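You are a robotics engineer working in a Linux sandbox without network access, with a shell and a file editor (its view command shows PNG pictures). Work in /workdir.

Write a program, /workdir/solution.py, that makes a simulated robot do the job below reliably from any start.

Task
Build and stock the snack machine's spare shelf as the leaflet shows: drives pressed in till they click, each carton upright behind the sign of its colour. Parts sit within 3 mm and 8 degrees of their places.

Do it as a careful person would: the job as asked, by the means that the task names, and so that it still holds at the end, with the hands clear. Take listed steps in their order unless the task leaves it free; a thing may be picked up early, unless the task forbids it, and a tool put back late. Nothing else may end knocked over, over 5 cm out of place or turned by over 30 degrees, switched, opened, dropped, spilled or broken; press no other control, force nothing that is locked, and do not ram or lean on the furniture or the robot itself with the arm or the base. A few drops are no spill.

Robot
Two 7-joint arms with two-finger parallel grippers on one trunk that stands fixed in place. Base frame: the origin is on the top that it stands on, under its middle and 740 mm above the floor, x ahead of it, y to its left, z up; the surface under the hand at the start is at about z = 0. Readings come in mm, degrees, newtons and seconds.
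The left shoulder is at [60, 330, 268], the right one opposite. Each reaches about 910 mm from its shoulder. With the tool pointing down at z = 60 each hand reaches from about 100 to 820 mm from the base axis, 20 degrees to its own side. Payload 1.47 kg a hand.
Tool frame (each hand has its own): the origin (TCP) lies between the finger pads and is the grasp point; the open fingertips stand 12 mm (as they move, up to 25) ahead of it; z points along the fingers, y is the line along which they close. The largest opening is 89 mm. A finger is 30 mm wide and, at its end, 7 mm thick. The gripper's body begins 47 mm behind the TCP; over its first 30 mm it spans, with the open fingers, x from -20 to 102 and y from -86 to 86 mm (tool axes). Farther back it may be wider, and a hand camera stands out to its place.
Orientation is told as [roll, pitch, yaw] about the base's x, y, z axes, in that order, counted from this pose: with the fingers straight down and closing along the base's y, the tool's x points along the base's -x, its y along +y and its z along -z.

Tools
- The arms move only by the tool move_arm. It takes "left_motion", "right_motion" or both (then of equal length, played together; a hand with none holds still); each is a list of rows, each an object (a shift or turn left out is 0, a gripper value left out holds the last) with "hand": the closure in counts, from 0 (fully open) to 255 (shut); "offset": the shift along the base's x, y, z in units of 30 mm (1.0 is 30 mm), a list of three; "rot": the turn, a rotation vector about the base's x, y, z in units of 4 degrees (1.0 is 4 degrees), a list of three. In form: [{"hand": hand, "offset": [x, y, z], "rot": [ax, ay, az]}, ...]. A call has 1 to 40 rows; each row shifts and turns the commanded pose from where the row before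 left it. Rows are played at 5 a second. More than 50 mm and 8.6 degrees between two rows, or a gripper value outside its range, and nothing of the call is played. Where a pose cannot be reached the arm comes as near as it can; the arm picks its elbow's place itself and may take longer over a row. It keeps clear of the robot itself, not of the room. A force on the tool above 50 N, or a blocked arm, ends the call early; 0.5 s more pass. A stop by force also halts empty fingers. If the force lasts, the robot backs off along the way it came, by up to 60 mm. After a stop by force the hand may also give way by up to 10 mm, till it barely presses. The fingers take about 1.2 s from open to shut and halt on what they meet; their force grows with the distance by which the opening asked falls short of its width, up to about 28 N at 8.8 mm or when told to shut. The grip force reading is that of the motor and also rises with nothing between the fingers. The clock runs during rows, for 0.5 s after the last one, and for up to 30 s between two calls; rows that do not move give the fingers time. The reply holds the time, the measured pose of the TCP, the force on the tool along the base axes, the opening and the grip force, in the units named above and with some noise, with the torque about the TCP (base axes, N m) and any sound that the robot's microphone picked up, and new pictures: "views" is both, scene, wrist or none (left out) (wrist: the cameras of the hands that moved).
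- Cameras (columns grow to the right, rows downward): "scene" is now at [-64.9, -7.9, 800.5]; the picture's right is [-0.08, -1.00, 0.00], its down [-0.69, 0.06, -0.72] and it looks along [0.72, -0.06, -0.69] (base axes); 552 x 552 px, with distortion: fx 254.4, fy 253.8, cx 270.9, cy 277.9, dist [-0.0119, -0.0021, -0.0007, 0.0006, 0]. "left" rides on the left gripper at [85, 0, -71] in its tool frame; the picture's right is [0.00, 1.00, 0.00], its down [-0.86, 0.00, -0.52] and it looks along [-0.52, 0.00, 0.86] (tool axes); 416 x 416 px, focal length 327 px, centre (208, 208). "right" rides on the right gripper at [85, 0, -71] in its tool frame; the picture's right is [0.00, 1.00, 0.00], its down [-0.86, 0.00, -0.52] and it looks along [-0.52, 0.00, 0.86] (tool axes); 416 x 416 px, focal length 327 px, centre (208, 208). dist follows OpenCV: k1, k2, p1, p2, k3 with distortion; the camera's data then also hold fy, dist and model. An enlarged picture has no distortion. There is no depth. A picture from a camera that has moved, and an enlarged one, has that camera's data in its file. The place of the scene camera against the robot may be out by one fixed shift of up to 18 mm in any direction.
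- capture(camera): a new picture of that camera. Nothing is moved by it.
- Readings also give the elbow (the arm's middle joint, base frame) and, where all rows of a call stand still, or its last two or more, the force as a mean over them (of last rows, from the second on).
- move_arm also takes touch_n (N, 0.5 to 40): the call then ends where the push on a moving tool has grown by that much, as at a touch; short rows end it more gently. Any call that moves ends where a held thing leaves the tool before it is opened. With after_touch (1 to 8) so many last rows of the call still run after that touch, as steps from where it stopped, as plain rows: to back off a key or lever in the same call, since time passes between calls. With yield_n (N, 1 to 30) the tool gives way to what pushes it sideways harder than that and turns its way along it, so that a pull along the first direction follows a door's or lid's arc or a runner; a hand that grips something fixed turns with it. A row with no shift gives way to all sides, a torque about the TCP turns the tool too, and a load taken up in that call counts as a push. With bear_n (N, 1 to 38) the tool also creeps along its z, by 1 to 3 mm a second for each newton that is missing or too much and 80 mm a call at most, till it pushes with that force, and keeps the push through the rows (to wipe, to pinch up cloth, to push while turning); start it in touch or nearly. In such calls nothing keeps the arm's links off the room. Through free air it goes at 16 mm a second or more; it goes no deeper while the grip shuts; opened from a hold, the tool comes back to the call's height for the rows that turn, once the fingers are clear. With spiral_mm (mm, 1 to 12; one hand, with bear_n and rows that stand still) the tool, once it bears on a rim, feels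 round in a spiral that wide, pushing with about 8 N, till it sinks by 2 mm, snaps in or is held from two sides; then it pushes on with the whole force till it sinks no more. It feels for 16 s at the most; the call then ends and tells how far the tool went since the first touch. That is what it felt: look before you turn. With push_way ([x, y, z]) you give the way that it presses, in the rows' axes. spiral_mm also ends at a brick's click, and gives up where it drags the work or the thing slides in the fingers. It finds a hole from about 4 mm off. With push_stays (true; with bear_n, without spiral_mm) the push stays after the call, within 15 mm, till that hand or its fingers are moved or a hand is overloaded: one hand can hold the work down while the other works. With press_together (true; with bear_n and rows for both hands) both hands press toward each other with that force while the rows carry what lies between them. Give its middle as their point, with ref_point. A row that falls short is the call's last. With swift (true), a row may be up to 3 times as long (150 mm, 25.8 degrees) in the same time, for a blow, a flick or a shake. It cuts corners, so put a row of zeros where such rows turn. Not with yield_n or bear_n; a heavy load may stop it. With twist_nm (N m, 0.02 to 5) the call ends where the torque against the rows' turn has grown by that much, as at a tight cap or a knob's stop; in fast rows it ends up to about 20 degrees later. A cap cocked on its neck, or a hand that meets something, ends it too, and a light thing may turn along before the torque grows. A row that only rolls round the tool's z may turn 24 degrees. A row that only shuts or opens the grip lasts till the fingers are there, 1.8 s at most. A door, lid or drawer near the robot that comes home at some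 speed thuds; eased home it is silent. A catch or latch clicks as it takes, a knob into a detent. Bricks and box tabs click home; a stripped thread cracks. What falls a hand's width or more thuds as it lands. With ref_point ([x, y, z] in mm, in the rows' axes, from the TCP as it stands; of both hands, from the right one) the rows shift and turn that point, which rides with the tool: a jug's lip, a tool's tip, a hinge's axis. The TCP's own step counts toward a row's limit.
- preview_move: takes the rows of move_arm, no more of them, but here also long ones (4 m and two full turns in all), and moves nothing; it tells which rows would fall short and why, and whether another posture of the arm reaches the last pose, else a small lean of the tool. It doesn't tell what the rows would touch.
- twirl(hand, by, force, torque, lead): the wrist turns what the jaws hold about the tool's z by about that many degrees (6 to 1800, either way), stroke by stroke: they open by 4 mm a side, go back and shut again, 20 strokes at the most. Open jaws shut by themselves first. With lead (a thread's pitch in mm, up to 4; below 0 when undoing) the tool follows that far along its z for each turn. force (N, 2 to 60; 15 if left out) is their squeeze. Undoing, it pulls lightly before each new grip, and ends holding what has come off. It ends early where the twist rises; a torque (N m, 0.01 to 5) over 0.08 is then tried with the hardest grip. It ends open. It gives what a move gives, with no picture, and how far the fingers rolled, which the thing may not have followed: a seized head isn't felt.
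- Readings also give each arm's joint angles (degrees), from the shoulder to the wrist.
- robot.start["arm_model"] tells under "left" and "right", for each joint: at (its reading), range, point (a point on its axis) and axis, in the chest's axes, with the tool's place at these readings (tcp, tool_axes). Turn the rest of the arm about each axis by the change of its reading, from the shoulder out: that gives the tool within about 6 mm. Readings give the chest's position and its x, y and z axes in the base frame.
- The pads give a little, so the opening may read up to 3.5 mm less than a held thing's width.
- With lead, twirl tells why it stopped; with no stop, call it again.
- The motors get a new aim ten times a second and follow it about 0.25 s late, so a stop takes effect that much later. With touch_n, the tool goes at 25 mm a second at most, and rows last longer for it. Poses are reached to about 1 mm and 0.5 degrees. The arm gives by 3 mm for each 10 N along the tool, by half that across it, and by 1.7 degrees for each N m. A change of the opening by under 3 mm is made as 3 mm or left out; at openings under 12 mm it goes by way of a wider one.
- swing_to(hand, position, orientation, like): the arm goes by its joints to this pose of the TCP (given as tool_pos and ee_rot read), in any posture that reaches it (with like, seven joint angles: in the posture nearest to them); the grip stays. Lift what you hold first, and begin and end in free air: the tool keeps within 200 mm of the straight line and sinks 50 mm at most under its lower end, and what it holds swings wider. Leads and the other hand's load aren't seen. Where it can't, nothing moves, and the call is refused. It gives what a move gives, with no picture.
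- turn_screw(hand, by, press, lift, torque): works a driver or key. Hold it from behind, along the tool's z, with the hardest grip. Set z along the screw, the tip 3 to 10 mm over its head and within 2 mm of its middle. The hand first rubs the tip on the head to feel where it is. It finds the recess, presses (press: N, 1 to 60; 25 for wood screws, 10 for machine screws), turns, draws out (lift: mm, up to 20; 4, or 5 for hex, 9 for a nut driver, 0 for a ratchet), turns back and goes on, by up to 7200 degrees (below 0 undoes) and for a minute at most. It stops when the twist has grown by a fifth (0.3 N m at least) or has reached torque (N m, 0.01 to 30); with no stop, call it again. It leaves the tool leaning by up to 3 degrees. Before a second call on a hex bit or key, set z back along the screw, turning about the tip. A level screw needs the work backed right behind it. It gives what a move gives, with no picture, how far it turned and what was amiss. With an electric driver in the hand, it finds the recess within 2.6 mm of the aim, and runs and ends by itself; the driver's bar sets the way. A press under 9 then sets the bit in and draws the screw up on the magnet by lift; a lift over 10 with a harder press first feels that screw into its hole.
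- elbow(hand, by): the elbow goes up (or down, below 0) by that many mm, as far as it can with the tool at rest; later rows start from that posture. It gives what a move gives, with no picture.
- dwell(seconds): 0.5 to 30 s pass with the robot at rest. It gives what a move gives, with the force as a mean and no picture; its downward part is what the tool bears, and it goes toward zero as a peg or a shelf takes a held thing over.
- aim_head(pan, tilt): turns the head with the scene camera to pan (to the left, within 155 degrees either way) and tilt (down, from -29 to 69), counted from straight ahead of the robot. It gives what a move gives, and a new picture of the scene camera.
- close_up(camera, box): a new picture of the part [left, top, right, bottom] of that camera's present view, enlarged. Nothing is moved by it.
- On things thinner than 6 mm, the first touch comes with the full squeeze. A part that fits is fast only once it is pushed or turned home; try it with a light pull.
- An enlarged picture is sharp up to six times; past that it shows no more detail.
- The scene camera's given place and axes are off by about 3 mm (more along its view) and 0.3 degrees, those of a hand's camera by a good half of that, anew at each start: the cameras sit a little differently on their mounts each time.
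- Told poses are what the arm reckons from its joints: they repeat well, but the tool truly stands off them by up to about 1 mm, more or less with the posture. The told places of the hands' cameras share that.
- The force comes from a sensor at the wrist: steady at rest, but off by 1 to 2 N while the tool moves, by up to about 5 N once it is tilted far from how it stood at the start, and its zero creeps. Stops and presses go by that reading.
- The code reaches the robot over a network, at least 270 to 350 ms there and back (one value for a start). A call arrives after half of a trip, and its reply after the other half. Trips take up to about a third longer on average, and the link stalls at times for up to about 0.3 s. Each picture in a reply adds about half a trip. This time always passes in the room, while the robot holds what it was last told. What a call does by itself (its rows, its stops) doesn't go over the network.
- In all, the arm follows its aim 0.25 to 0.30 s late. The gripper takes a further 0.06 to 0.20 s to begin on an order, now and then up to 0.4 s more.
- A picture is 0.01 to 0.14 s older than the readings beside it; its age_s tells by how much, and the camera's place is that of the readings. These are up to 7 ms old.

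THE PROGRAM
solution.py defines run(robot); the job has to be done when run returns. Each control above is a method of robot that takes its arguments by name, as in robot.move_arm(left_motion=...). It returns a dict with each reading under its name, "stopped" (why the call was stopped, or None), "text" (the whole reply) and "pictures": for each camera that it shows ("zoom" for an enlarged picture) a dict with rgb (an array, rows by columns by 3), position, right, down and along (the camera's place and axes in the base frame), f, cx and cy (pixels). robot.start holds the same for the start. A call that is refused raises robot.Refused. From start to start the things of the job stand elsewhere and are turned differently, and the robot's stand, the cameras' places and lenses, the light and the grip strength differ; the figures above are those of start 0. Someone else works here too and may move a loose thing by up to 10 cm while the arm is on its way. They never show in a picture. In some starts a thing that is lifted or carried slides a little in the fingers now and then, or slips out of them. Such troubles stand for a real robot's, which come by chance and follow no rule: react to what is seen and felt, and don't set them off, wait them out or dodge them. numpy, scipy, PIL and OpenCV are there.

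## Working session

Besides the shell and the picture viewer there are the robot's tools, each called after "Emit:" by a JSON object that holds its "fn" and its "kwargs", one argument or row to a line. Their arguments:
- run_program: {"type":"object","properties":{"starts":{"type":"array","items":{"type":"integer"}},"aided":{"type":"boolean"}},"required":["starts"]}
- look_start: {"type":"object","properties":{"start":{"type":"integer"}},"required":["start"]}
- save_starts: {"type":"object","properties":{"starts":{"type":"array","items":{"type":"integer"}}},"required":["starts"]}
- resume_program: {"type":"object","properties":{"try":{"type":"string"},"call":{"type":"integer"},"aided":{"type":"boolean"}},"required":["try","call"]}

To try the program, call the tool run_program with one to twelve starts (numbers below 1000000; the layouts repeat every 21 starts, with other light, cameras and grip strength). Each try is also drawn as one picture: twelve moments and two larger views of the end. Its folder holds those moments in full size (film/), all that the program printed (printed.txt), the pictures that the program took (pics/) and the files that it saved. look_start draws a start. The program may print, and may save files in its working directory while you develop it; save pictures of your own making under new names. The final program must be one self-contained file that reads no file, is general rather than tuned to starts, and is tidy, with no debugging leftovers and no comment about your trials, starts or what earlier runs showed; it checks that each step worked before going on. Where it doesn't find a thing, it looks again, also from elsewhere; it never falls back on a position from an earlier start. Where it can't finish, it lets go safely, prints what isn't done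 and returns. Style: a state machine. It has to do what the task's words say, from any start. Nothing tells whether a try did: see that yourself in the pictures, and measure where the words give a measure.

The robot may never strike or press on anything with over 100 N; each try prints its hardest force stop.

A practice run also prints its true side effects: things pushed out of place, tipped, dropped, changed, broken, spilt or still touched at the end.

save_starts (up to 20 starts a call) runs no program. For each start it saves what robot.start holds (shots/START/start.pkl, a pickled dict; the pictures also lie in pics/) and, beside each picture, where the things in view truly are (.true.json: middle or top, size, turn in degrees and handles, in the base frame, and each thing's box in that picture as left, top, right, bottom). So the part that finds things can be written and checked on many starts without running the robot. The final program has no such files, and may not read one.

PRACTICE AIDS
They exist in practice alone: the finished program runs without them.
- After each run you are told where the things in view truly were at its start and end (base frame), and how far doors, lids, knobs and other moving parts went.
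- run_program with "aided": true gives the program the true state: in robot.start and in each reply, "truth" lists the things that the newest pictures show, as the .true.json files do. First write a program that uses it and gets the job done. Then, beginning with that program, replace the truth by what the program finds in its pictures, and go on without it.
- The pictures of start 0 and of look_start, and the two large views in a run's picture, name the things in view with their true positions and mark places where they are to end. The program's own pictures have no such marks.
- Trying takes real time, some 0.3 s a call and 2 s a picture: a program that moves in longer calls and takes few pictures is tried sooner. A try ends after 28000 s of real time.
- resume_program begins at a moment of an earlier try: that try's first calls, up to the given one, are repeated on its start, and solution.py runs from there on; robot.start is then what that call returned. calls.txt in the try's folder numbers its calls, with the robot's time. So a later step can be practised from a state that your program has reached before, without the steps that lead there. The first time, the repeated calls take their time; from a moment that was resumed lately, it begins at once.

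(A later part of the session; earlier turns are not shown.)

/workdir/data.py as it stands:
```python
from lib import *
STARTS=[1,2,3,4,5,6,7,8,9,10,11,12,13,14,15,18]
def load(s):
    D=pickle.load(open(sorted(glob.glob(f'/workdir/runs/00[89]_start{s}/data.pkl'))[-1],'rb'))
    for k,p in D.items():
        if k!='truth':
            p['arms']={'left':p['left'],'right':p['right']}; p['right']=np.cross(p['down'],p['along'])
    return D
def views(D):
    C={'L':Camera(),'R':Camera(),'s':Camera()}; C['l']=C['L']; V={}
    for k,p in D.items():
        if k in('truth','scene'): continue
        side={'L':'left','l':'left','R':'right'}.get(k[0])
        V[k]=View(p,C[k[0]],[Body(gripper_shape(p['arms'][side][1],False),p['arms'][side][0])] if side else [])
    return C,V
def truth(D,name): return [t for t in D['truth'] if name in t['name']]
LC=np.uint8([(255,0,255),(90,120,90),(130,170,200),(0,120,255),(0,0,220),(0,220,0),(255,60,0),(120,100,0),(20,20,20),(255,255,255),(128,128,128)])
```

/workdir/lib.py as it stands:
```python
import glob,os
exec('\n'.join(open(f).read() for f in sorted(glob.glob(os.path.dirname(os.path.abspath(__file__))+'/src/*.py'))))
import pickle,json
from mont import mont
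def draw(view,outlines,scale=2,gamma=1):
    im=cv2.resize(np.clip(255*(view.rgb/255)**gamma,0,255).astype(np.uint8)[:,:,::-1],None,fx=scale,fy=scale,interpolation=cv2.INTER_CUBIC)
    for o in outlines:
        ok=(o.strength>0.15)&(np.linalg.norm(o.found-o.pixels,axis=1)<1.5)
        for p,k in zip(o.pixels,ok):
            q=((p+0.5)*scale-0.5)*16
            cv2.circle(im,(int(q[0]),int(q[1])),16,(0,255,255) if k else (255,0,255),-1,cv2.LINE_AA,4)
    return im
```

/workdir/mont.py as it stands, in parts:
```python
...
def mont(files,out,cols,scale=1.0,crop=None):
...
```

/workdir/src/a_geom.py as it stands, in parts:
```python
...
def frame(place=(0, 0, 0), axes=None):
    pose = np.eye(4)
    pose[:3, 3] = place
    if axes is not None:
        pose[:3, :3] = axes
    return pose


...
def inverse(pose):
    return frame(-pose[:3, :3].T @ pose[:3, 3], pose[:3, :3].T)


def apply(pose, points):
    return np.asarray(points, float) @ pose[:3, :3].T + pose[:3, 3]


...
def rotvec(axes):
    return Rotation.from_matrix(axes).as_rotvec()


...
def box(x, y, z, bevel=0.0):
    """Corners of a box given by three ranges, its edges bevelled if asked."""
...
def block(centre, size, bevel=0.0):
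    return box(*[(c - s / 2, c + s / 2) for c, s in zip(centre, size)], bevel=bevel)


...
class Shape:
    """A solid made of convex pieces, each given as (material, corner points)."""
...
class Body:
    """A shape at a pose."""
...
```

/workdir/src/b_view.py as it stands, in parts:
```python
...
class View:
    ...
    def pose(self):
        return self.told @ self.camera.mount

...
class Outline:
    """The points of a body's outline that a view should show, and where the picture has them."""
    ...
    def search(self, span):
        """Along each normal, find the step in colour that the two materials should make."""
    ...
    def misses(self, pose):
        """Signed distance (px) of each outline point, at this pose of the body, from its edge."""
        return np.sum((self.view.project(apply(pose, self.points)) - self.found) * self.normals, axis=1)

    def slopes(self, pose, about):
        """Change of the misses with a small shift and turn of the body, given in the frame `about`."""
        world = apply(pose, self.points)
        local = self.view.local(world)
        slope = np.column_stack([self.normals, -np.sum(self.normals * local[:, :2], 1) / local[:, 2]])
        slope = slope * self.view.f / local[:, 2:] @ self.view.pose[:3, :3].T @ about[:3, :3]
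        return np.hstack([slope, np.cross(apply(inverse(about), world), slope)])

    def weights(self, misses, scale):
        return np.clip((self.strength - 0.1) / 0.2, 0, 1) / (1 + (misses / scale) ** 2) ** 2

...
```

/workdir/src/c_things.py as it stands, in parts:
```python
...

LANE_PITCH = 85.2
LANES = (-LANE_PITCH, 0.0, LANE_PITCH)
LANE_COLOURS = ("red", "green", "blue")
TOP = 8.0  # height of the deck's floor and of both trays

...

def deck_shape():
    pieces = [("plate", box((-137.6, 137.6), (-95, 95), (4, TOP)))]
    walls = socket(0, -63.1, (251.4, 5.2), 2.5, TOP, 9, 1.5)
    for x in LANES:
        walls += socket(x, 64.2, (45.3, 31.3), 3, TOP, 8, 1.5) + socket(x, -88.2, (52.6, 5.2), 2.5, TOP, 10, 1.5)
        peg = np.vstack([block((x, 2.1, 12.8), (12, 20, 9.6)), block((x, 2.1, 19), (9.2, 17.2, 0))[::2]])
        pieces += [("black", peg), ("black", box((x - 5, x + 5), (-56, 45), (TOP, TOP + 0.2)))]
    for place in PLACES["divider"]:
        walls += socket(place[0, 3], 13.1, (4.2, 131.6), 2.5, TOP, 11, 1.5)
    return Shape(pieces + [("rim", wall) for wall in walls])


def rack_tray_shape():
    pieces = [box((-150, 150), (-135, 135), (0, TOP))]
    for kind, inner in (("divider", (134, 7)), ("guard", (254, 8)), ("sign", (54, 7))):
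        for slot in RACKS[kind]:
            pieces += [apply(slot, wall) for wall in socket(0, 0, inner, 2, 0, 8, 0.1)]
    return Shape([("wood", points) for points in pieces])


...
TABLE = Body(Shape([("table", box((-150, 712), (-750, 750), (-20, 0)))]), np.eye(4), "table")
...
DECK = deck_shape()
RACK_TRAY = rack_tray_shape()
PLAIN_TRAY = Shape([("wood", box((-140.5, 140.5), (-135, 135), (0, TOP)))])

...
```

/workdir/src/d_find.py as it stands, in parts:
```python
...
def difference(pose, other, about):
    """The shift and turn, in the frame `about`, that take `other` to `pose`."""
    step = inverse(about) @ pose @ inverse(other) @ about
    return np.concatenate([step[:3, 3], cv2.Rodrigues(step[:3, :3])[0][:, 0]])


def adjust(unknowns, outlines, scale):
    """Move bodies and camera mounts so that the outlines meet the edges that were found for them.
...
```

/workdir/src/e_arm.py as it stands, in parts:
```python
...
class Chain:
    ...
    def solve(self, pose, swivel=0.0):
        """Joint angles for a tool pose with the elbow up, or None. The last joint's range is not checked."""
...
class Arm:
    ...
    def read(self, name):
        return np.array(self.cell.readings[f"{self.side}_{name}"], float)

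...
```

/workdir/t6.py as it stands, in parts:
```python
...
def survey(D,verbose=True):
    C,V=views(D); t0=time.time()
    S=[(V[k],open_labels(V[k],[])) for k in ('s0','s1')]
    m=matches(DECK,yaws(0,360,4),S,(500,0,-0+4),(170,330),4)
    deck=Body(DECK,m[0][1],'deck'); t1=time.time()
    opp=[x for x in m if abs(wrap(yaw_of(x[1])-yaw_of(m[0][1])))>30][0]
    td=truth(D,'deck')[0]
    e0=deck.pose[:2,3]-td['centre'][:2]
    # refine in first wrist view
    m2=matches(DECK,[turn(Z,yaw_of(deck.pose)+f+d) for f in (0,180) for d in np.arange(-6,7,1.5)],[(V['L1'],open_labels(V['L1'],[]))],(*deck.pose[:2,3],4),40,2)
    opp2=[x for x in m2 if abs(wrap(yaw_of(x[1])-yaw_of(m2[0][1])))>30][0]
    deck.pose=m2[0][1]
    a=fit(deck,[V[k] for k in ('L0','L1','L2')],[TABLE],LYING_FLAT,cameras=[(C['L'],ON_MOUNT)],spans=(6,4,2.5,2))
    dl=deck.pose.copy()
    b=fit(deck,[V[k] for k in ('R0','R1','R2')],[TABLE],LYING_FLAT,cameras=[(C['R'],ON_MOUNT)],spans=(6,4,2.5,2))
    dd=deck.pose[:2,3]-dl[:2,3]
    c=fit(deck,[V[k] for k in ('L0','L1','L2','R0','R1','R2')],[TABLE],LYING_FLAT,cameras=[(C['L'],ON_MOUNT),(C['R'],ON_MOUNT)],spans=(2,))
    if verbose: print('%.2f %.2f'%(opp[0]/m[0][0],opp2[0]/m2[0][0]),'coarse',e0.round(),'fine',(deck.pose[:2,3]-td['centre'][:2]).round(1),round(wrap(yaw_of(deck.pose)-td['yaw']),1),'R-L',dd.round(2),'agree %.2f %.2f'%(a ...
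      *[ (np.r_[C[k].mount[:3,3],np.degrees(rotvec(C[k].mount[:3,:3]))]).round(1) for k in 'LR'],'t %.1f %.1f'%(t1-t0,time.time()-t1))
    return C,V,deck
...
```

View /workdir/v/a.png

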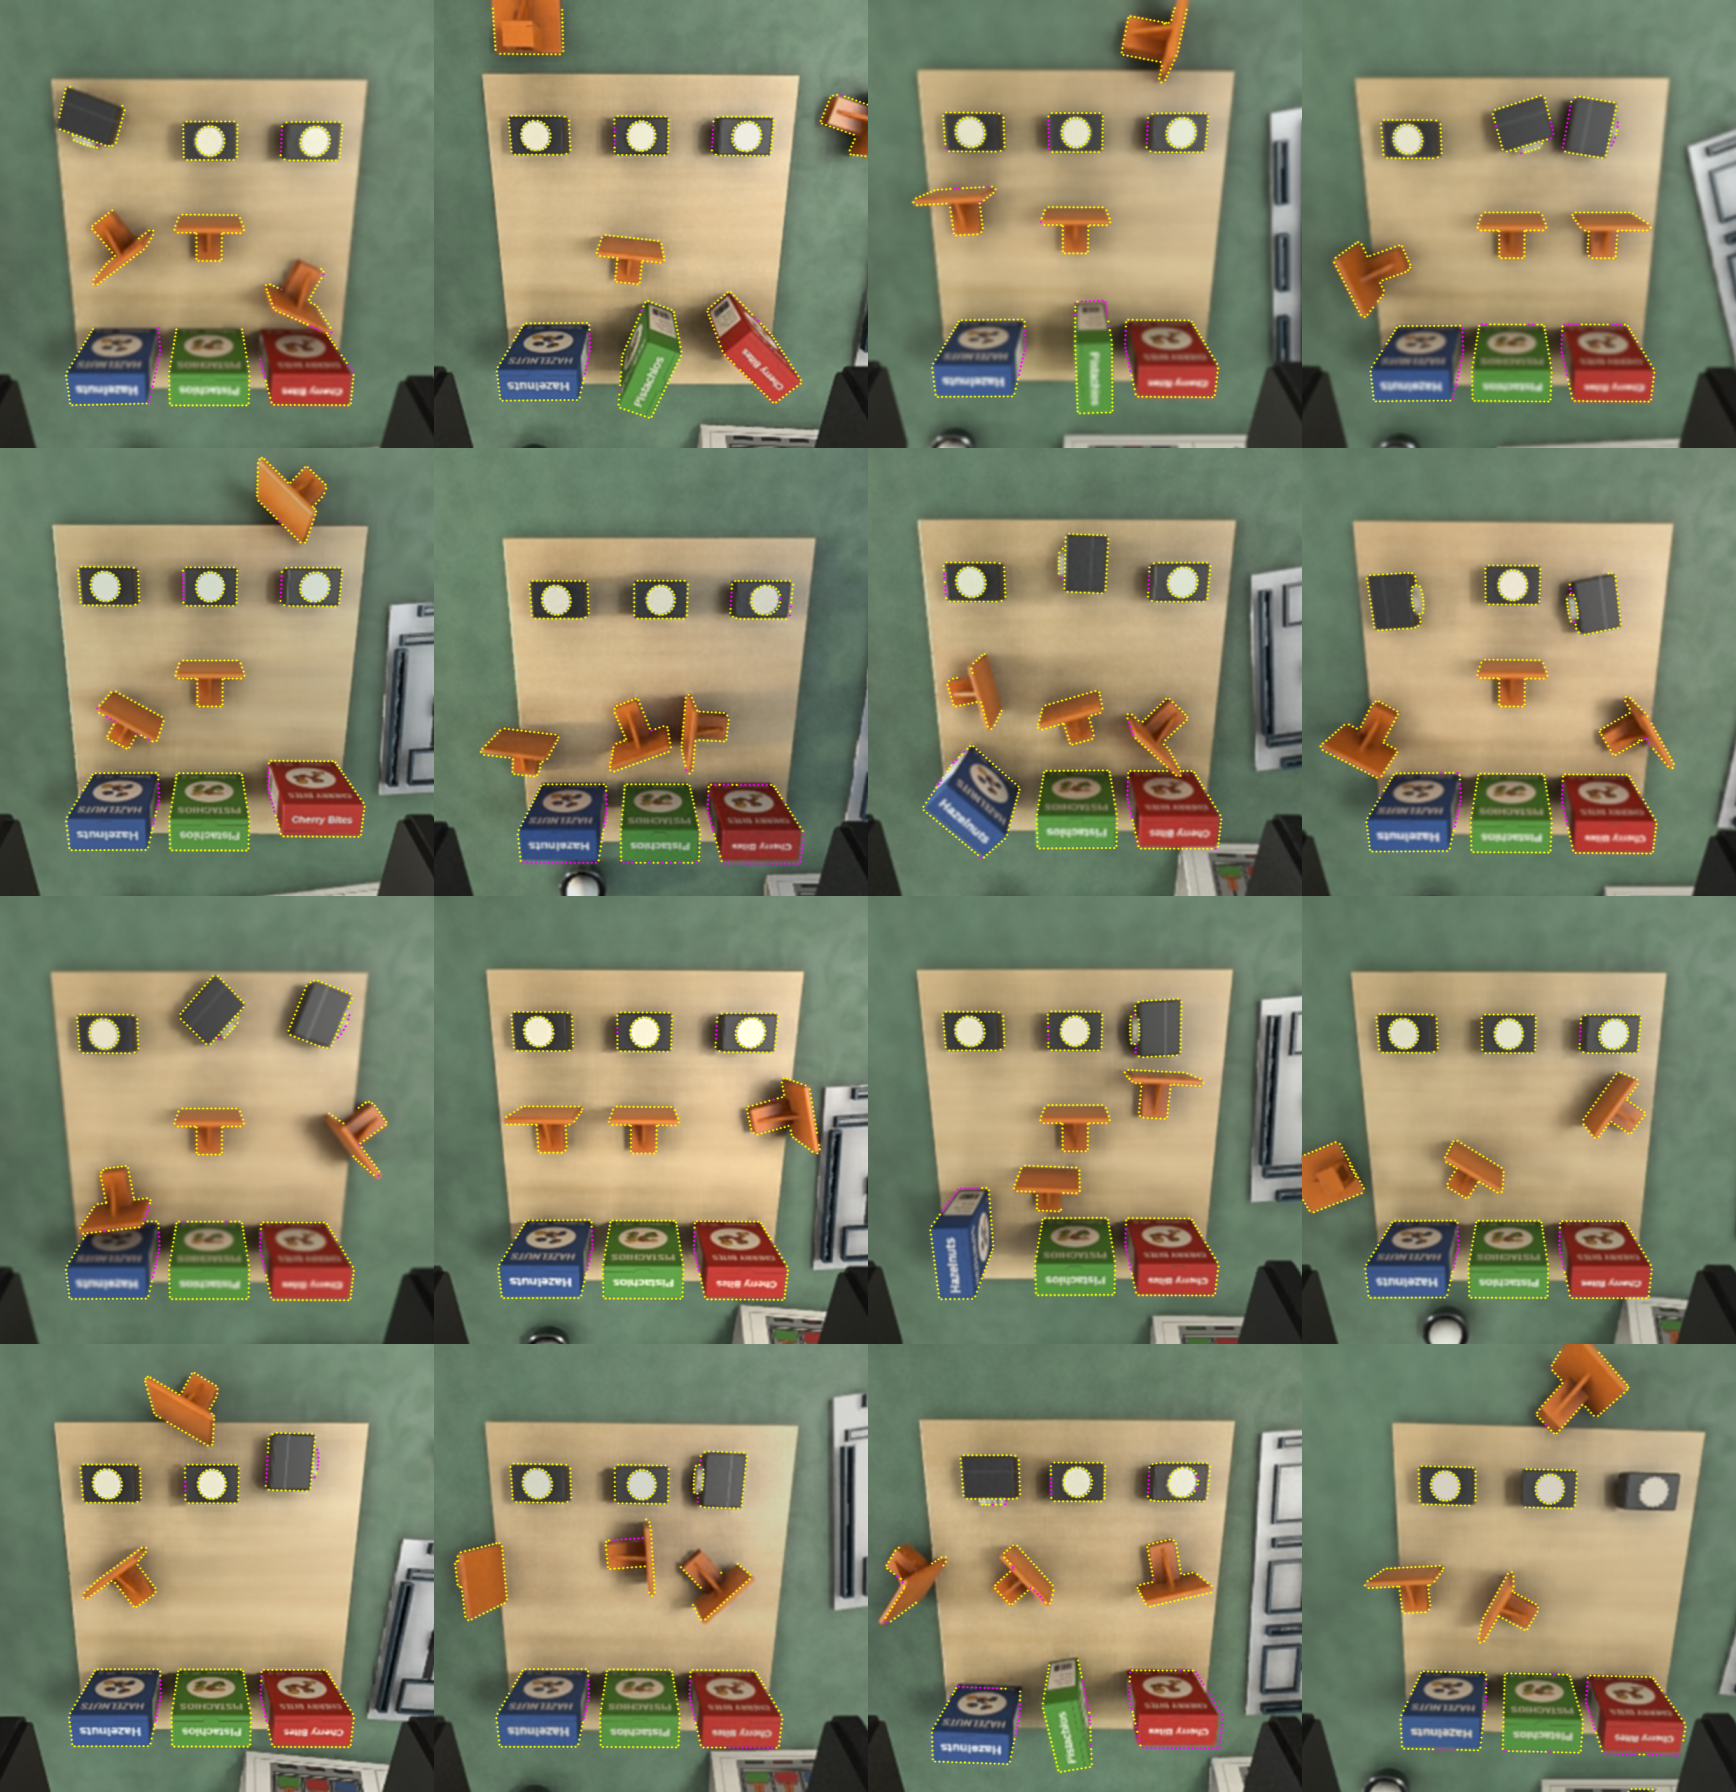

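```bash
cd /workdir && python - <<'E'
s=open('src/c_things.py').read()
s=s.replace("TOP = 8.0  # height of the deck's floor and of both trays","TOP, TRAY_TOP = 6.0, 8.0  # heights of the deck's floor and of both trays")
a=s.index('RACKS = '); b=s.index('def deck_shape'); s=s[:a]+s[a:b].replace('TOP','TRAY_TOP')+s[b:]
s=s.replace('(-137.6, 137.6), (-95, 95), (4, TOP)','(-137.5, 137.5), (-95, 95), (0, TOP)')
s=s.replace('block((x, 2.1, 12.8), (12, 20, 9.6)), block((x, 2.1, 19), (9.2, 17.2, 0))[::2]','block((x, 2, 11.2), (12, 20, 10.4)), block((x, 2, 19), (7, 15, 0))[::2]')
s=s.replace('(-150, 150), (-135, 135), (0, TOP)','(-150, 150), (-135, 135), (0, TRAY_TOP)').replace('(-140.5, 140.5), (-135, 135), (0, TOP)','(-150, 150), (-135, 135), (0, TRAY_TOP)')
s=s.replace('LANE_PITCH = 85.2','LANE_PITCH = 85.1')
open('src/c_things.py','w').write(s)
E
python t6.py | cut -c1-150 | head -8; python t8.py
cat > t11.py <<'E'
from data import *
cal=pickle.load(open('cal.pkl','rb')); ims=[]
for s,k in ((7,'L1'),(14,'R0')):
    D=load(s); C,V=views(D); C[k[0]].mount=cal[s][0][k[0]]; v=V[k]; g=v.extra[0]; v.extra=[]
    ims.append(draw(v,[Outline(v,g,[TABLE],4).search(3)],4,0.5)[960:])
mont(ims,'v/a.png',1)
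E
python t11.py
```

```text
1 0.75 0.76 coarse [ 2. -7.] fine [ 1.1 -0.1] -0.4 R-L [1.07 1.56] agree 0.83 0.92 [-1.3 -0.4 -4.  -0.  -0.1  0. ] [ 0.6  0.7 -5.6  0.1  0.1 -0. ] t 0
2 0.62 0.72 coarse [ 1. -8.] fine [0.4 0. ] -0.1 R-L [-1.03  1.57] agree 0.96 0.88 [-0.   1.4 -2.6 -0.2  0.1  0.1] [-1.   1.8  1.2  0.1 -0.  -0. ] t 0
3 0.67 0.72 coarse [-7.  7.] fine [-1.4 -1.1] 0.3 R-L [ 0.73 -1.5 ] agree 0.87 0.83 [-0.9  2.7 -3.  -0.2 -0.   0. ] [-0.9  1.7 -6.9  0.  -0.  -0. ] t 
4 0.66 0.75 coarse [ 1. -5.] fine [ 1.4 -0.1] 0.2 R-L [0.7  0.61] agree 0.83 0.85 [-0.9  1.2 -6.2 -0.  -0.1 -0.1] [-0.7  3.  -4.  -0.1 -0.1  0. ] t 0.
5 0.74 0.70 coarse [2. 4.] fine [-0.3  0.6] -0.1 R-L [-0.47  0.06] agree 0.92 0.90 [ 0.   1.8 -4.3  0.1 -0.1 -0.1] [ 0.9 -0.1 -4.4 -0.2  0.   0. ] t 0
6 0.73 0.74 coarse [13.  1.] fine [ 0.4 -0.3] 0.2 R-L [-0.85  0.27] agree 0.83 0.91 [-0.3  0.2 -3.4 -0.  -0.1  0. ] [-0.7  2.  -4.6 -0.   0.   0. ] t 
7 0.65 0.70 coarse [  0. -11.] fine [-0.2  0.7] -0.2 R-L [0.34 1.33] agree 0.83 0.86 [ 0.1  2.2 -2.4 -0.1  0.1  0. ] [ 0.1  3.  -3.4 -0.1  0.   0. ] t
8 0.77 0.73 coarse [ 9. 14.] fine [-1.4 -0.4] 0.2 R-L [-1.39 -2.26] agree 0.92 0.90 [-0.  -0.7  0.6  0.   0.1 -0. ] [ 0.9 -0.  -3.  -0.   0.   0.2] t 
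black x 5.0: -0.11 | black x 6.0: -0.05 | black x 79.1: +0.03 | black x 80.1: +0.09 | black x 90.1: -0.12 | black x 91.1: -0.06 | black y -56.0: +0.02 | black y -8.0: +0.01 | black y 12.0: -0.05 | black y 45.0: -0.01 | black z 6.0: +0.53 | black z 6.2: +0.42 | black z 16.4: +0.13 | plate x 137.5: -0.08 | plate y -95.0: +0.10 | plate y 95.0: -0.09 | plate z 0.0: +3.08 | plate z 6.0: +0.20 | rim x 22.6: -0.06 | rim x 25.6: -0.08 | rim x 26.3: -0.40 | rim x 28.8: -0.08 | rim x 37.9: +0.04 | rim x 40.4: -0.07 | rim x 44.6: +0.08 | rim x 47.2: -0.08 | rim x 56.3: +0.07 | rim x 58.8: +0.16 | rim x 59.4: +0.00 | rim x 62.4: +0.09 | rim x 107.8: -0.10 | rim x 110.8: -0.04 | rim x 111.4: -0.40 | rim x 113.9: -0.03 | rim x 123.0: +0.02 | rim x 125.6: -0.16 | rim x 125.7: -0.04 | rim x 128.2: +0.05 | rim x 129.8: +0.03 | rim x 132.2: -0.15 | rim y -93.3: +0.12 | rim y -90.8: +0.39 | rim y -85.6: -0.19 | rim y -83.1: +0.08 | rim y -68.2: +0.08 | rim y -65.7: +0.03 | rim y -60.5: -0.06 | rim y -58.0: +0.05 | rim y -55.2: +0.06 | rim y -52.7: +0.14 | rim y 45.6: -0.10 | rim y 48.6: -0.00 | rim y 78.9: -0.15 | rim y 79.9: -0.18 | rim y 81.4: -0.21 | rim y 82.8: -0.15 | rim z 6.0: +0.54 | rim z 12.5: +0.05 | rim z 13.5: +1.04 | rim z 14.0: +0.16 | rim z 14.5: +0.40 | rim z 15.0: -0.02 | rim z 15.5: +2.07 | rim z 16.0: -0.01 | rim z 17.0: +0.07
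```

```bash
cd /workdir && sed -i 's/(-137.5, 137.5), (-95, 95), (0, TOP)/(-137.5, 137.5), (-95, 95), (3.5, TOP)/; s/(52.6, 5.2), 2.5, TOP, 10/(52.2, 4.8), 2.6, TOP, 10/' src/c_things.py && sed -i 's/(500,0,-0+4)/(500,0,3.5)/; s/\[:2,3\],4),40/[:2,3],3.5),40/' t6.py && python t6.py | cut -c1-150 && python t11.py
```

```text
1 0.77 0.74 coarse [ 6. -7.] fine [1.2 0.1] -0.3 R-L [1.15 1.75] agree 0.90 0.96 [-1.1 -0.3 -0.4  0.2 -0.1  0. ] [ 0.2 -1.2 -2.2  0.1  0.2 -0.1] t 0.6
2 0.63 0.71 coarse [ 5. -8.] fine [0.4 0.3] -0.2 R-L [-0.94  2.08] agree 0.97 0.93 [ 0.4  0.1  0.6 -0.1  0.   0. ] [-0.9  0.3  4.5  0.2 -0.   0. ] t 0
3 0.66 0.70 coarse [-7.  7.] fine [-1.3 -1. ] 0.4 R-L [ 0.85 -1.33] agree 0.94 0.88 [-1.1  1.5  0.3 -0.  -0.1  0. ] [-0.8 -0.1 -3.6  0.1  0.  -0.1] t 
4 0.64 0.73 coarse [ 5. -5.] fine [ 1.5 -0.1] 0.2 R-L [0.9 0.7] agree 0.89 0.93 [-0.9  0.3 -2.6  0.1 -0.1 -0. ] [-0.6  1.5 -0.6 -0.1 -0.1 -0. ] t 0.4 
5 0.70 0.69 coarse [6. 4.] fine [-0.6  0.6] -0.1 R-L [-0.7   0.43] agree 0.94 0.92 [-0.1  0.4 -0.6  0.1 -0.1 -0.1] [ 1.  -1.1 -0.7 -0.1 -0.  -0. ] t 0
6 0.73 0.72 coarse [17.  1.] fine [ 0.5 -0.1] 0.3 R-L [-0.78  0.46] agree 0.94 0.93 [-0.4 -0.9  0.1  0.1 -0.1 -0. ] [-0.8  0.5 -1.1  0.   0.1 -0. ] t 
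7 0.68 0.68 coarse [  4. -11.] fine [-0.2  0.9] -0.2 R-L [0.4  1.67] agree 0.90 0.88 [-0.3  0.9  0.8 -0.1  0.1 -0. ] [ 0.4  0.5  0.3 -0.3 -0.   0. ] t
8 0.74 0.74 coarse [ 9. 14.] fine [-1.3  0.3] 0.4 R-L [-1.21 -1.41] agree 0.93 0.93 [ 0.5 -2.   4.   0.2 -0.  -0. ] [ 1.3 -1.1  0.6  0.1 -0.   0.1] t 
9 0.61 0.74 coarse [3. 9.] fine [-0.9 -0. ] -0.6 R-L [-1.24 -0.63] agree 0.92 0.94 [-0.2 -0.9  0.4  0.2  0.1 -0.1] [-0.7  0.8 -1.1  0.1  0.1  0.1] t 0
10 0.71 0.69 coarse [ 6. -5.] fine [1.  0.1] -0.3 R-L [0.94 1.57] agree 0.96 0.94 [-1.4 -0.5  1.5 -0.  -0.1  0.1] [-0.9 -0.4  2.1 -0.1 -0.2  0. ] t 0.
11 0.68 0.69 coarse [ 12. -11.] fine [0.5 1.1] -0.2 R-L [-1.71  2.62] agree 0.94 0.91 [ 0.9 -0.  -1.9 -0.1  0.1 -0.1] [ 1.5 -1.5 -4.2  0.  -0.   0.1] 
12 0.74 0.73 coarse [  0. -13.] fine [ 0.5 -0.1] -0.3 R-L [0.95 0.46] agree 0.94 0.93 [ 0.2  0.2 -0.6  0.   0.1  0.1] [-1.2 -1.  -0.1  0.  -0.1  0.1] 
13 0.69 0.69 coarse [ 1. -1.] fine [ 0.1 -0.8] -0.6 R-L [1.11 0.33] agree 0.97 0.91 [-2.  -1.1 -2.6  0.1 -0.1  0.2] [ 0.  -1.4  2.4 -0.  -0.1  0. ] t 
14 0.70 0.70 coarse [11.  9.] fine [-0.6 -0.1] -0.8 R-L [ 0.68 -0.2 ] agree 0.95 0.87 [ 0.8 -0.9 -2.4  0.1  0.   0.4] [ 0.   1.   0.3 -0.1  0.1  0.3] 
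15 0.67 0.69 coarse [11. -3.] fine [0.2 0.4] 0.3 R-L [-0.51  1.78] agree 0.92 0.91 [ 0.2 -0.9 -0.1  0.1  0.1 -0.1] [ 0.8  0.1  0.6 -0.   0.1  0.2] t 0
18 0.63 0.74 coarse [14.  1.] fine [0.  0.9] 0.5 R-L [-1.68 -0.52] agree 0.95 0.94 [ 0.4 -1.  -2.3  0.1  0.1 -0.1] [-1.1  0.1  0.9  0.   0.1  0. ] t 0
```

View /workdir/v/a.png

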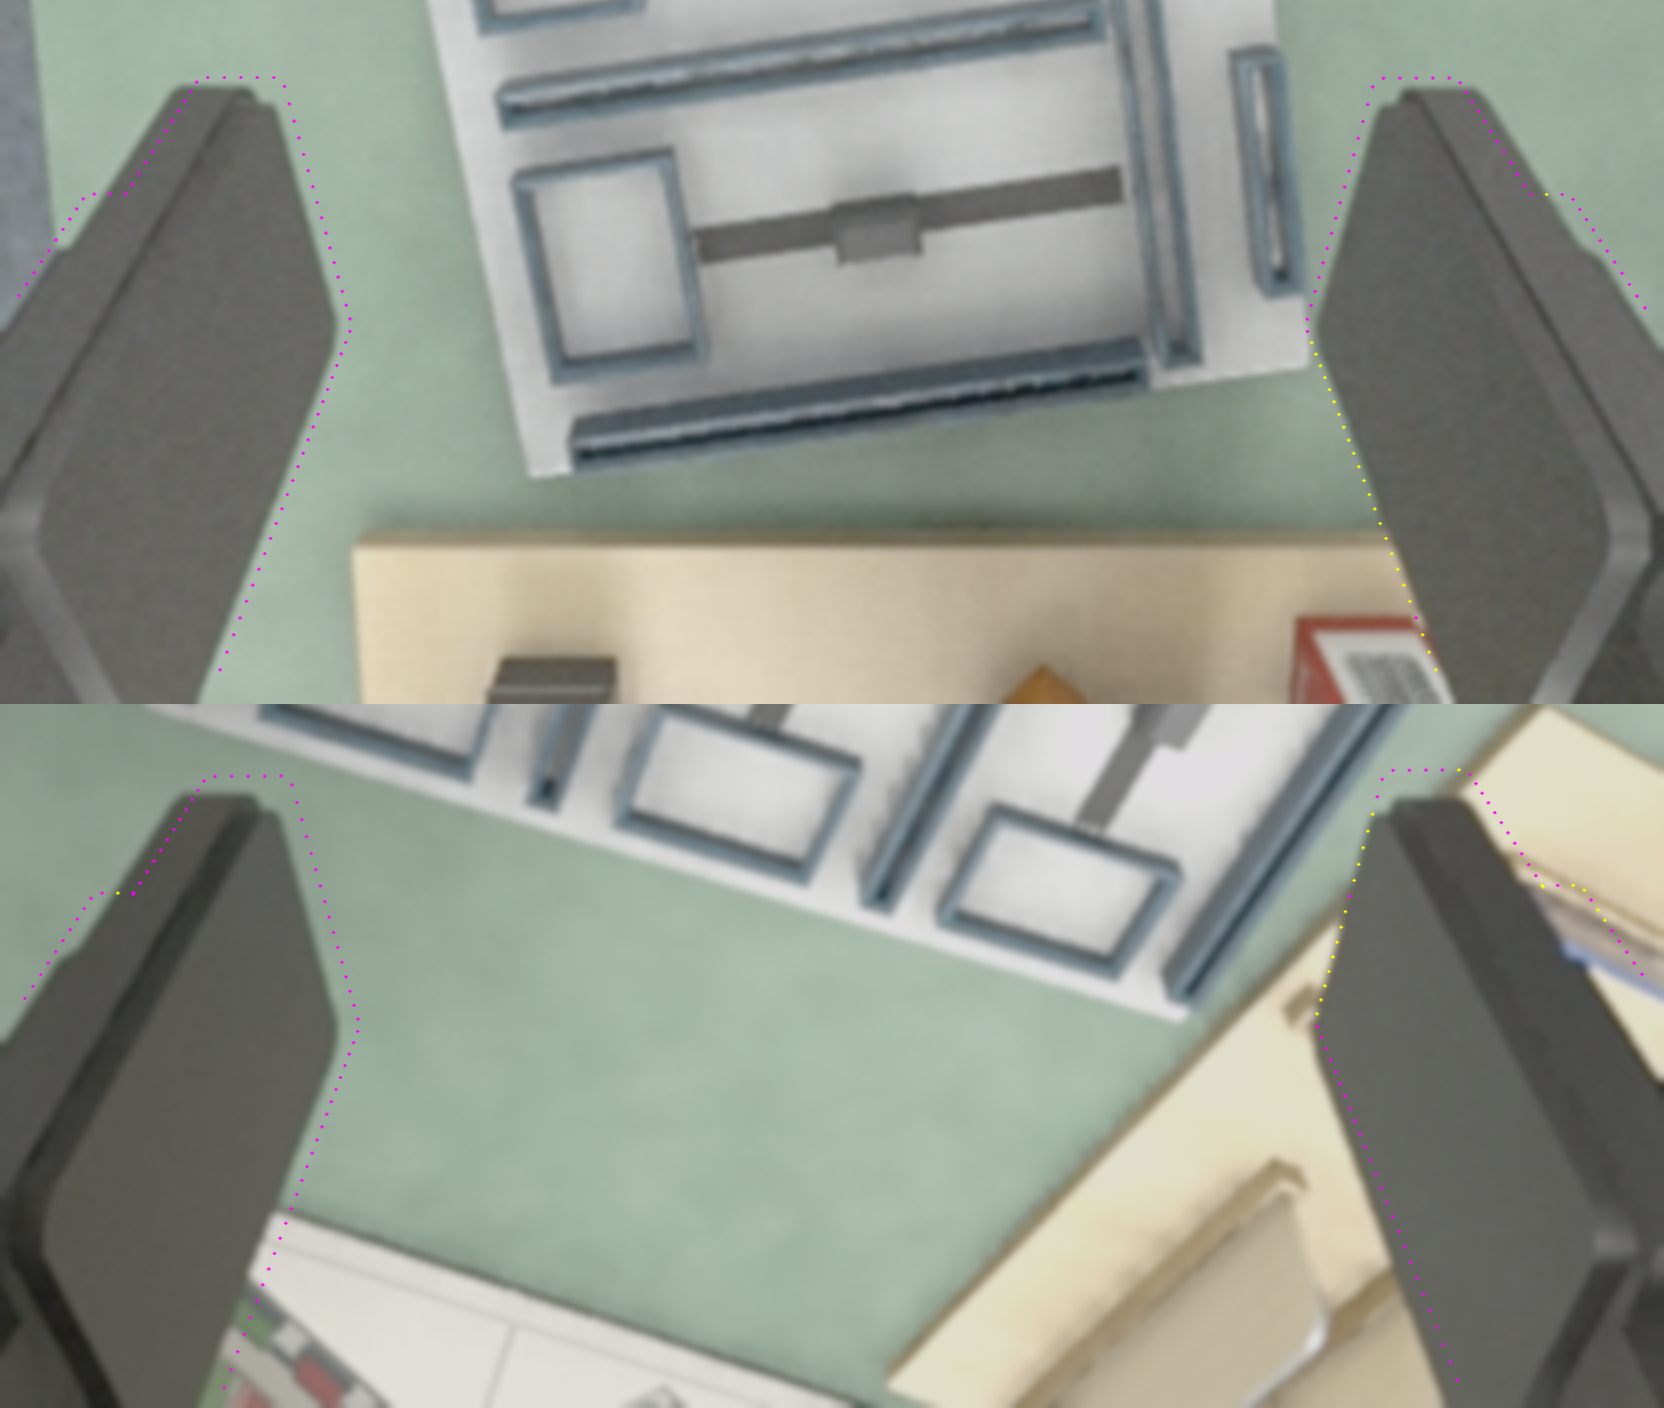

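```bash
cd /workdir && cat > t12.py <<'E'
from data import *
np.set_printoptions(suppress=True,precision=2,linewidth=150)
cal=pickle.load(open('cal.pkl','rb'))
def tips(p):
    return Shape([('finger',pts*(1,s,1)) for s in (-1,1) for pts in (box((-p[0],14),(p[1],47),(-20,p[2])),box((-14,15),(46.4,p[3]),(-20,p[4])))])
p=np.array([14,44.6,11,51.8,11.5])
data=[]
for s in STARTS:
    D=load(s); C,V=views(D)
    for c,names in (('L',('L0','L1','L2')),('R',('R0','R1','R2'))):
        C[c].mount=cal[s][0][c]; vs=[V[k] for k in names]; data.append((C[c],vs,Body(DECK,cal[s][1].copy()),[v.extra[0].pose for v in vs],[D[k]['arms']['left' if c=='L' else 'right'][1] for k in names]))
print([d[4] for d in data[:4]])
for it,span in enumerate((10,6,3,2)):
    H=np.zeros((5,5)); g=np.zeros(5); ms=[]; rs=[]
    for cam,vs,deck,tools,_ in data:
        O=[(deck,Outline(v,deck,[TABLE],6).search(2.5)) for v in vs]; F=[]
        for v,T in zip(vs,tools):
            e=v.extra; v.extra=[]; b=Body(tips(p),T); o=Outline(v,b,[],3); v.extra=e
            keep=(o.points[:,2]>-2)|(np.abs(o.points[:,1])<45.5); keep&=o.points[:,2]>-15
            for a in 'points pixels normals edge share inner outer found strength'.split(): setattr(o,a,getattr(o,a)[keep])
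            F.append((b,o.search(span)))
        adjust([(deck,deck.pose,frame(deck.centre),LYING_FLAT),(cam,np.eye(4),np.eye(4),ON_MOUNT)],O+(F if it>1 else []),span/2)
        J=[];r=[]
        for b,o in O+F:
            m=o.misses(b.pose); w=np.sqrt(o.weights(m,span/2)/max(1,len(m)/60)); Jg=np.zeros((len(m),5)); sb=o.slopes(b.pose,b.pose)
            if b is not deck:
                for k in range(5):
                    q=p.copy(); q[k]+=0.01; dv=(tips(q).vertices-b.shape.vertices)/0.01; e=b.shape.edges[o.edge]
                    Jg[:,k]=np.sum(sb[:,:3]*(dv[e[:,0]]*(1-o.share[:,None])+dv[e[:,1]]*o.share[:,None]),1)
                sb=sb*0; rs.append(np.median(np.abs(m)))
            J.append(np.c_[Jg,sb[:,[0,1,5]],-o.slopes(b.pose,o.view.told)]*w[:,None]); r.append(m*w)
        J=np.vstack(J); r=np.concatenate(r); A=J.T@J; b=J.T@r; G=5
        pri=np.r_[20,20,1,ON_MOUNT]; cur=np.r_[0,0,0,difference(cam.mount,np.eye(4),np.eye(4))]
        A[G:,G:]+=np.diag(pri**-2.); b[G:]+=cur/pri**2
        K=A[:G,G:]@np.linalg.inv(A[G:,G:]); H+=A[:G,:G]-K@A[G:,:G]; g+=b[:G]-K@b[G:]; ms.append(cur[3:]*[1,1,1,57,57,57])
    p=p-np.linalg.solve(H+np.eye(5),g); print(p,'res',np.median(rs),'mounts',np.mean(ms,0),np.std(ms,0))
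    if it==1: m0=np.array(ms)
print('change',np.mean(ms-m0,0),np.std(ms-m0,0))
E
python t12.py
```

```text
[[88.9, 88.9, 88.9], [88.9, 88.9, 88.9], [88.8, 88.8, 88.8], [88.8, 88.8, 88.8]]
[14.6  44.98 12.01 52.6  12.11] res 1.620677980862765 mounts [-0.19 -0.02 -0.4   0.06 -0.    0.02] [1.04 1.01 1.94 0.14 0.13 0.18]
[14.84 45.1  12.34 52.79 12.19] res 2.0602352217261775 mounts [-0.17 -0.08 -0.29  0.06 -0.01  0.03] [0.99 0.96 1.94 0.13 0.12 0.17]
[14.88 45.08 12.36 52.78 12.15] res 1.1801704619086113 mounts [-0.21 -0.49 -0.29 -0.01 -0.   -0.  ] [0.99 0.96 1.98 0.18 0.12 0.24]
[14.86 45.04 12.34 52.73 12.11] res 0.9709789675337683 mounts [-0.24 -0.54 -0.26 -0.02  0.   -0.02] [0.94 0.97 1.98 0.19 0.13 0.25]
change [-0.07 -0.47  0.03 -0.08  0.01 -0.05] [0.67 0.73 0.31 0.13 0.12 0.19]
```

```bash
cd /workdir && cat >> t12.py <<'E'
ims=[]
for i in (0,3,12,27):
    cam,vs,deck,tools,_=data[i]
    for v,T in zip(vs,tools): print((inverse(T)@v.told)[:3,3],np.degrees(rotvec((inverse(T)@v.told)[:3,:3])),v.f)
    v=vs[1]; e=v.extra; v.extra=[]; o=Outline(v,Body(tips(p),tools[1]),[],3).search(3)
    im=draw(v,[o],4,0.5)[1000:1500]; ims.append(np.hstack([im[:,:450],im[:,-450:]]))
mont(ims,'v/a.png',2)
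E
python t12.py | tail -12
```

```text
[ 85.35   1.27 -70.7 ] [-24.39 -24.39  87.44] 326.7
[ 86.1   -0.1  -70.38] [-24.36 -24.4   87.44] 326.7
[ 85.1   -0.79 -70.35] [-24.46 -24.41  87.47] 326.7
[ 85.47   0.18 -69.88] [-24.38 -24.34  87.63] 326.7
[ 85.05   0.41 -69.82] [-24.45 -24.4   87.62] 326.7
[ 84.74   0.08 -70.3 ] [-24.41 -24.5   87.64] 326.7
[ 84.71   1.58 -70.69] [-24.31 -24.48  87.5 ] 326.7
[ 85.86   0.41 -70.14] [-24.48 -24.51  87.56] 326.7
[ 85.52  -1.21 -70.25] [-24.56 -24.31  87.57] 326.7
[ 84.69  -0.62 -70.  ] [-24.45 -24.38  87.59] 326.7
[ 85.13  -0.1  -70.02] [-24.4  -24.5   87.57] 326.7
[ 85.39   0.17 -69.65] [-24.4  -24.43  87.57] 326.7
```

View /workdir/v/a.png

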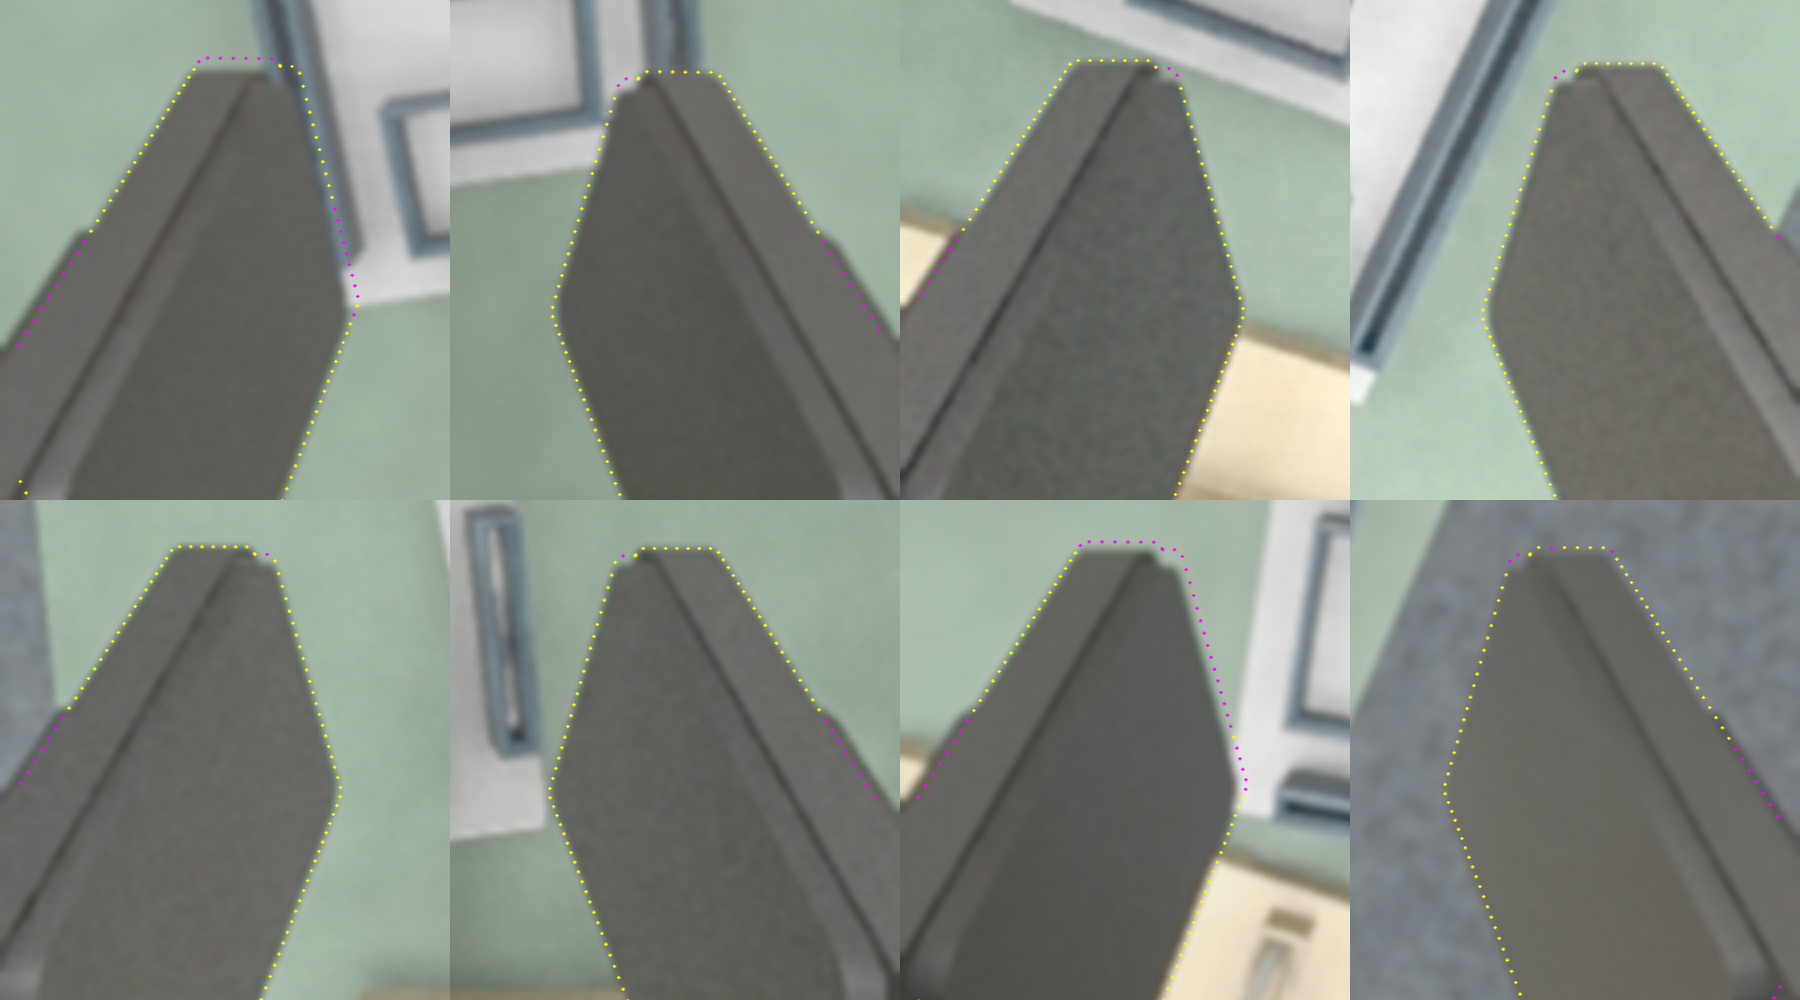

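```bash
cd /workdir && cat > t13.py <<'E'
from data import *
np.set_printoptions(suppress=True,precision=2,linewidth=170)
cal=pickle.load(open('cal.pkl','rb')); E=[]
for s in STARTS:
    D=load(s); C,V=views(D); td=np.array(truth(D,'deck')[0]['centre'][:2])
    for c,side,names in (('L','left',('L0','L1','L2','LA','LB','leaf')),('R','right',('R0','R1','R2','RA'))):
        T=[D[k]['arms'][side][0] for k in names]; off=np.array([V[k].told[:3,3]-apply(t,(85,0,-71)) for k,t in zip(names,T)])
        A=np.vstack([np.c_[t[:3,:3],np.eye(3)] for t in T]); x=np.linalg.lstsq(np.vstack([A,1e-1*np.eye(6)[:3]]),np.r_[off.ravel(),0,0,0],rcond=None)[0]
        res=off.ravel()-A@x
        out=[]
        for mode in (0,1):
            if mode:
                for k,t in zip(names,T): V[k].told=frame(apply(t,(85,0,-71)),V[k].told[:3,:3])
            cam=C[c]; cam.mount=cal[s][0][c].copy(); deck=Body(DECK,cal[s][1].copy())
            a=fit(deck,[V[k] for k in names[:3]],[TABLE],LYING_FLAT,cameras=[(cam,ON_MOUNT)],spans=(4,2.5,2)); out.append(deck.pose[:2,3]-td)
        E.append(np.r_[out[0],out[1],x[3:5]])
        if s<5: print(s,c,'m',x[:3],'c',x[3:],'res %.2f'%res.std(),'deck err',out)
E=np.array(E); print(E.std(0),E.mean(0))
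E
python t13.py
```

```text
1 L m [0.05 0.14 0.74] c [ 0.16 -1.08  0.36] res 0.16 deck err [array([ 0.1 , -1.54]), array([-0.04, -0.52])]
1 R m [-0.11 -0.19  0.28] c [ 0.48  0.22 -0.66] res 0.11 deck err [array([1.25, 0.2 ]), array([ 0.79, -0.02])]
2 L m [0.07 0.03 0.76] c [ 0.46 -0.98  0.25] res 0.14 deck err [array([ 1.27, -1.65]), array([ 0.73, -0.73])]
2 R m [0.11 0.09 0.95] c [ 0.39  0.11 -0.08] res 0.12 deck err [array([0.33, 0.43]), array([-0.06,  0.3 ])]
3 L m [0.13 0.1  0.12] c [-1.14  0.57 -0.28] res 0.13 deck err [array([-1.99,  0.11]), array([-0.91, -0.44])]
3 R m [0.14 0.11 0.19] c [-0.15 -0.42 -0.97] res 0.11 deck err [array([-1.13, -1.22]), array([-0.96, -0.7 ])]
4 L m [0.12 0.01 0.21] c [ 0.13 -1.18 -0.18] res 0.13 deck err [array([ 0.72, -0.65]), array([0.66, 0.47])]
4 R m [0.03 0.18 1.14] c [ 0.31 -0.08  0.02] res 0.10 deck err [array([1.61, 0.06]), array([1.25, 0.17])]
[0.92 0.84 0.73 0.59 0.5  0.71] [ 0.15 -0.08 -0.04  0.03  0.16 -0.09]
```

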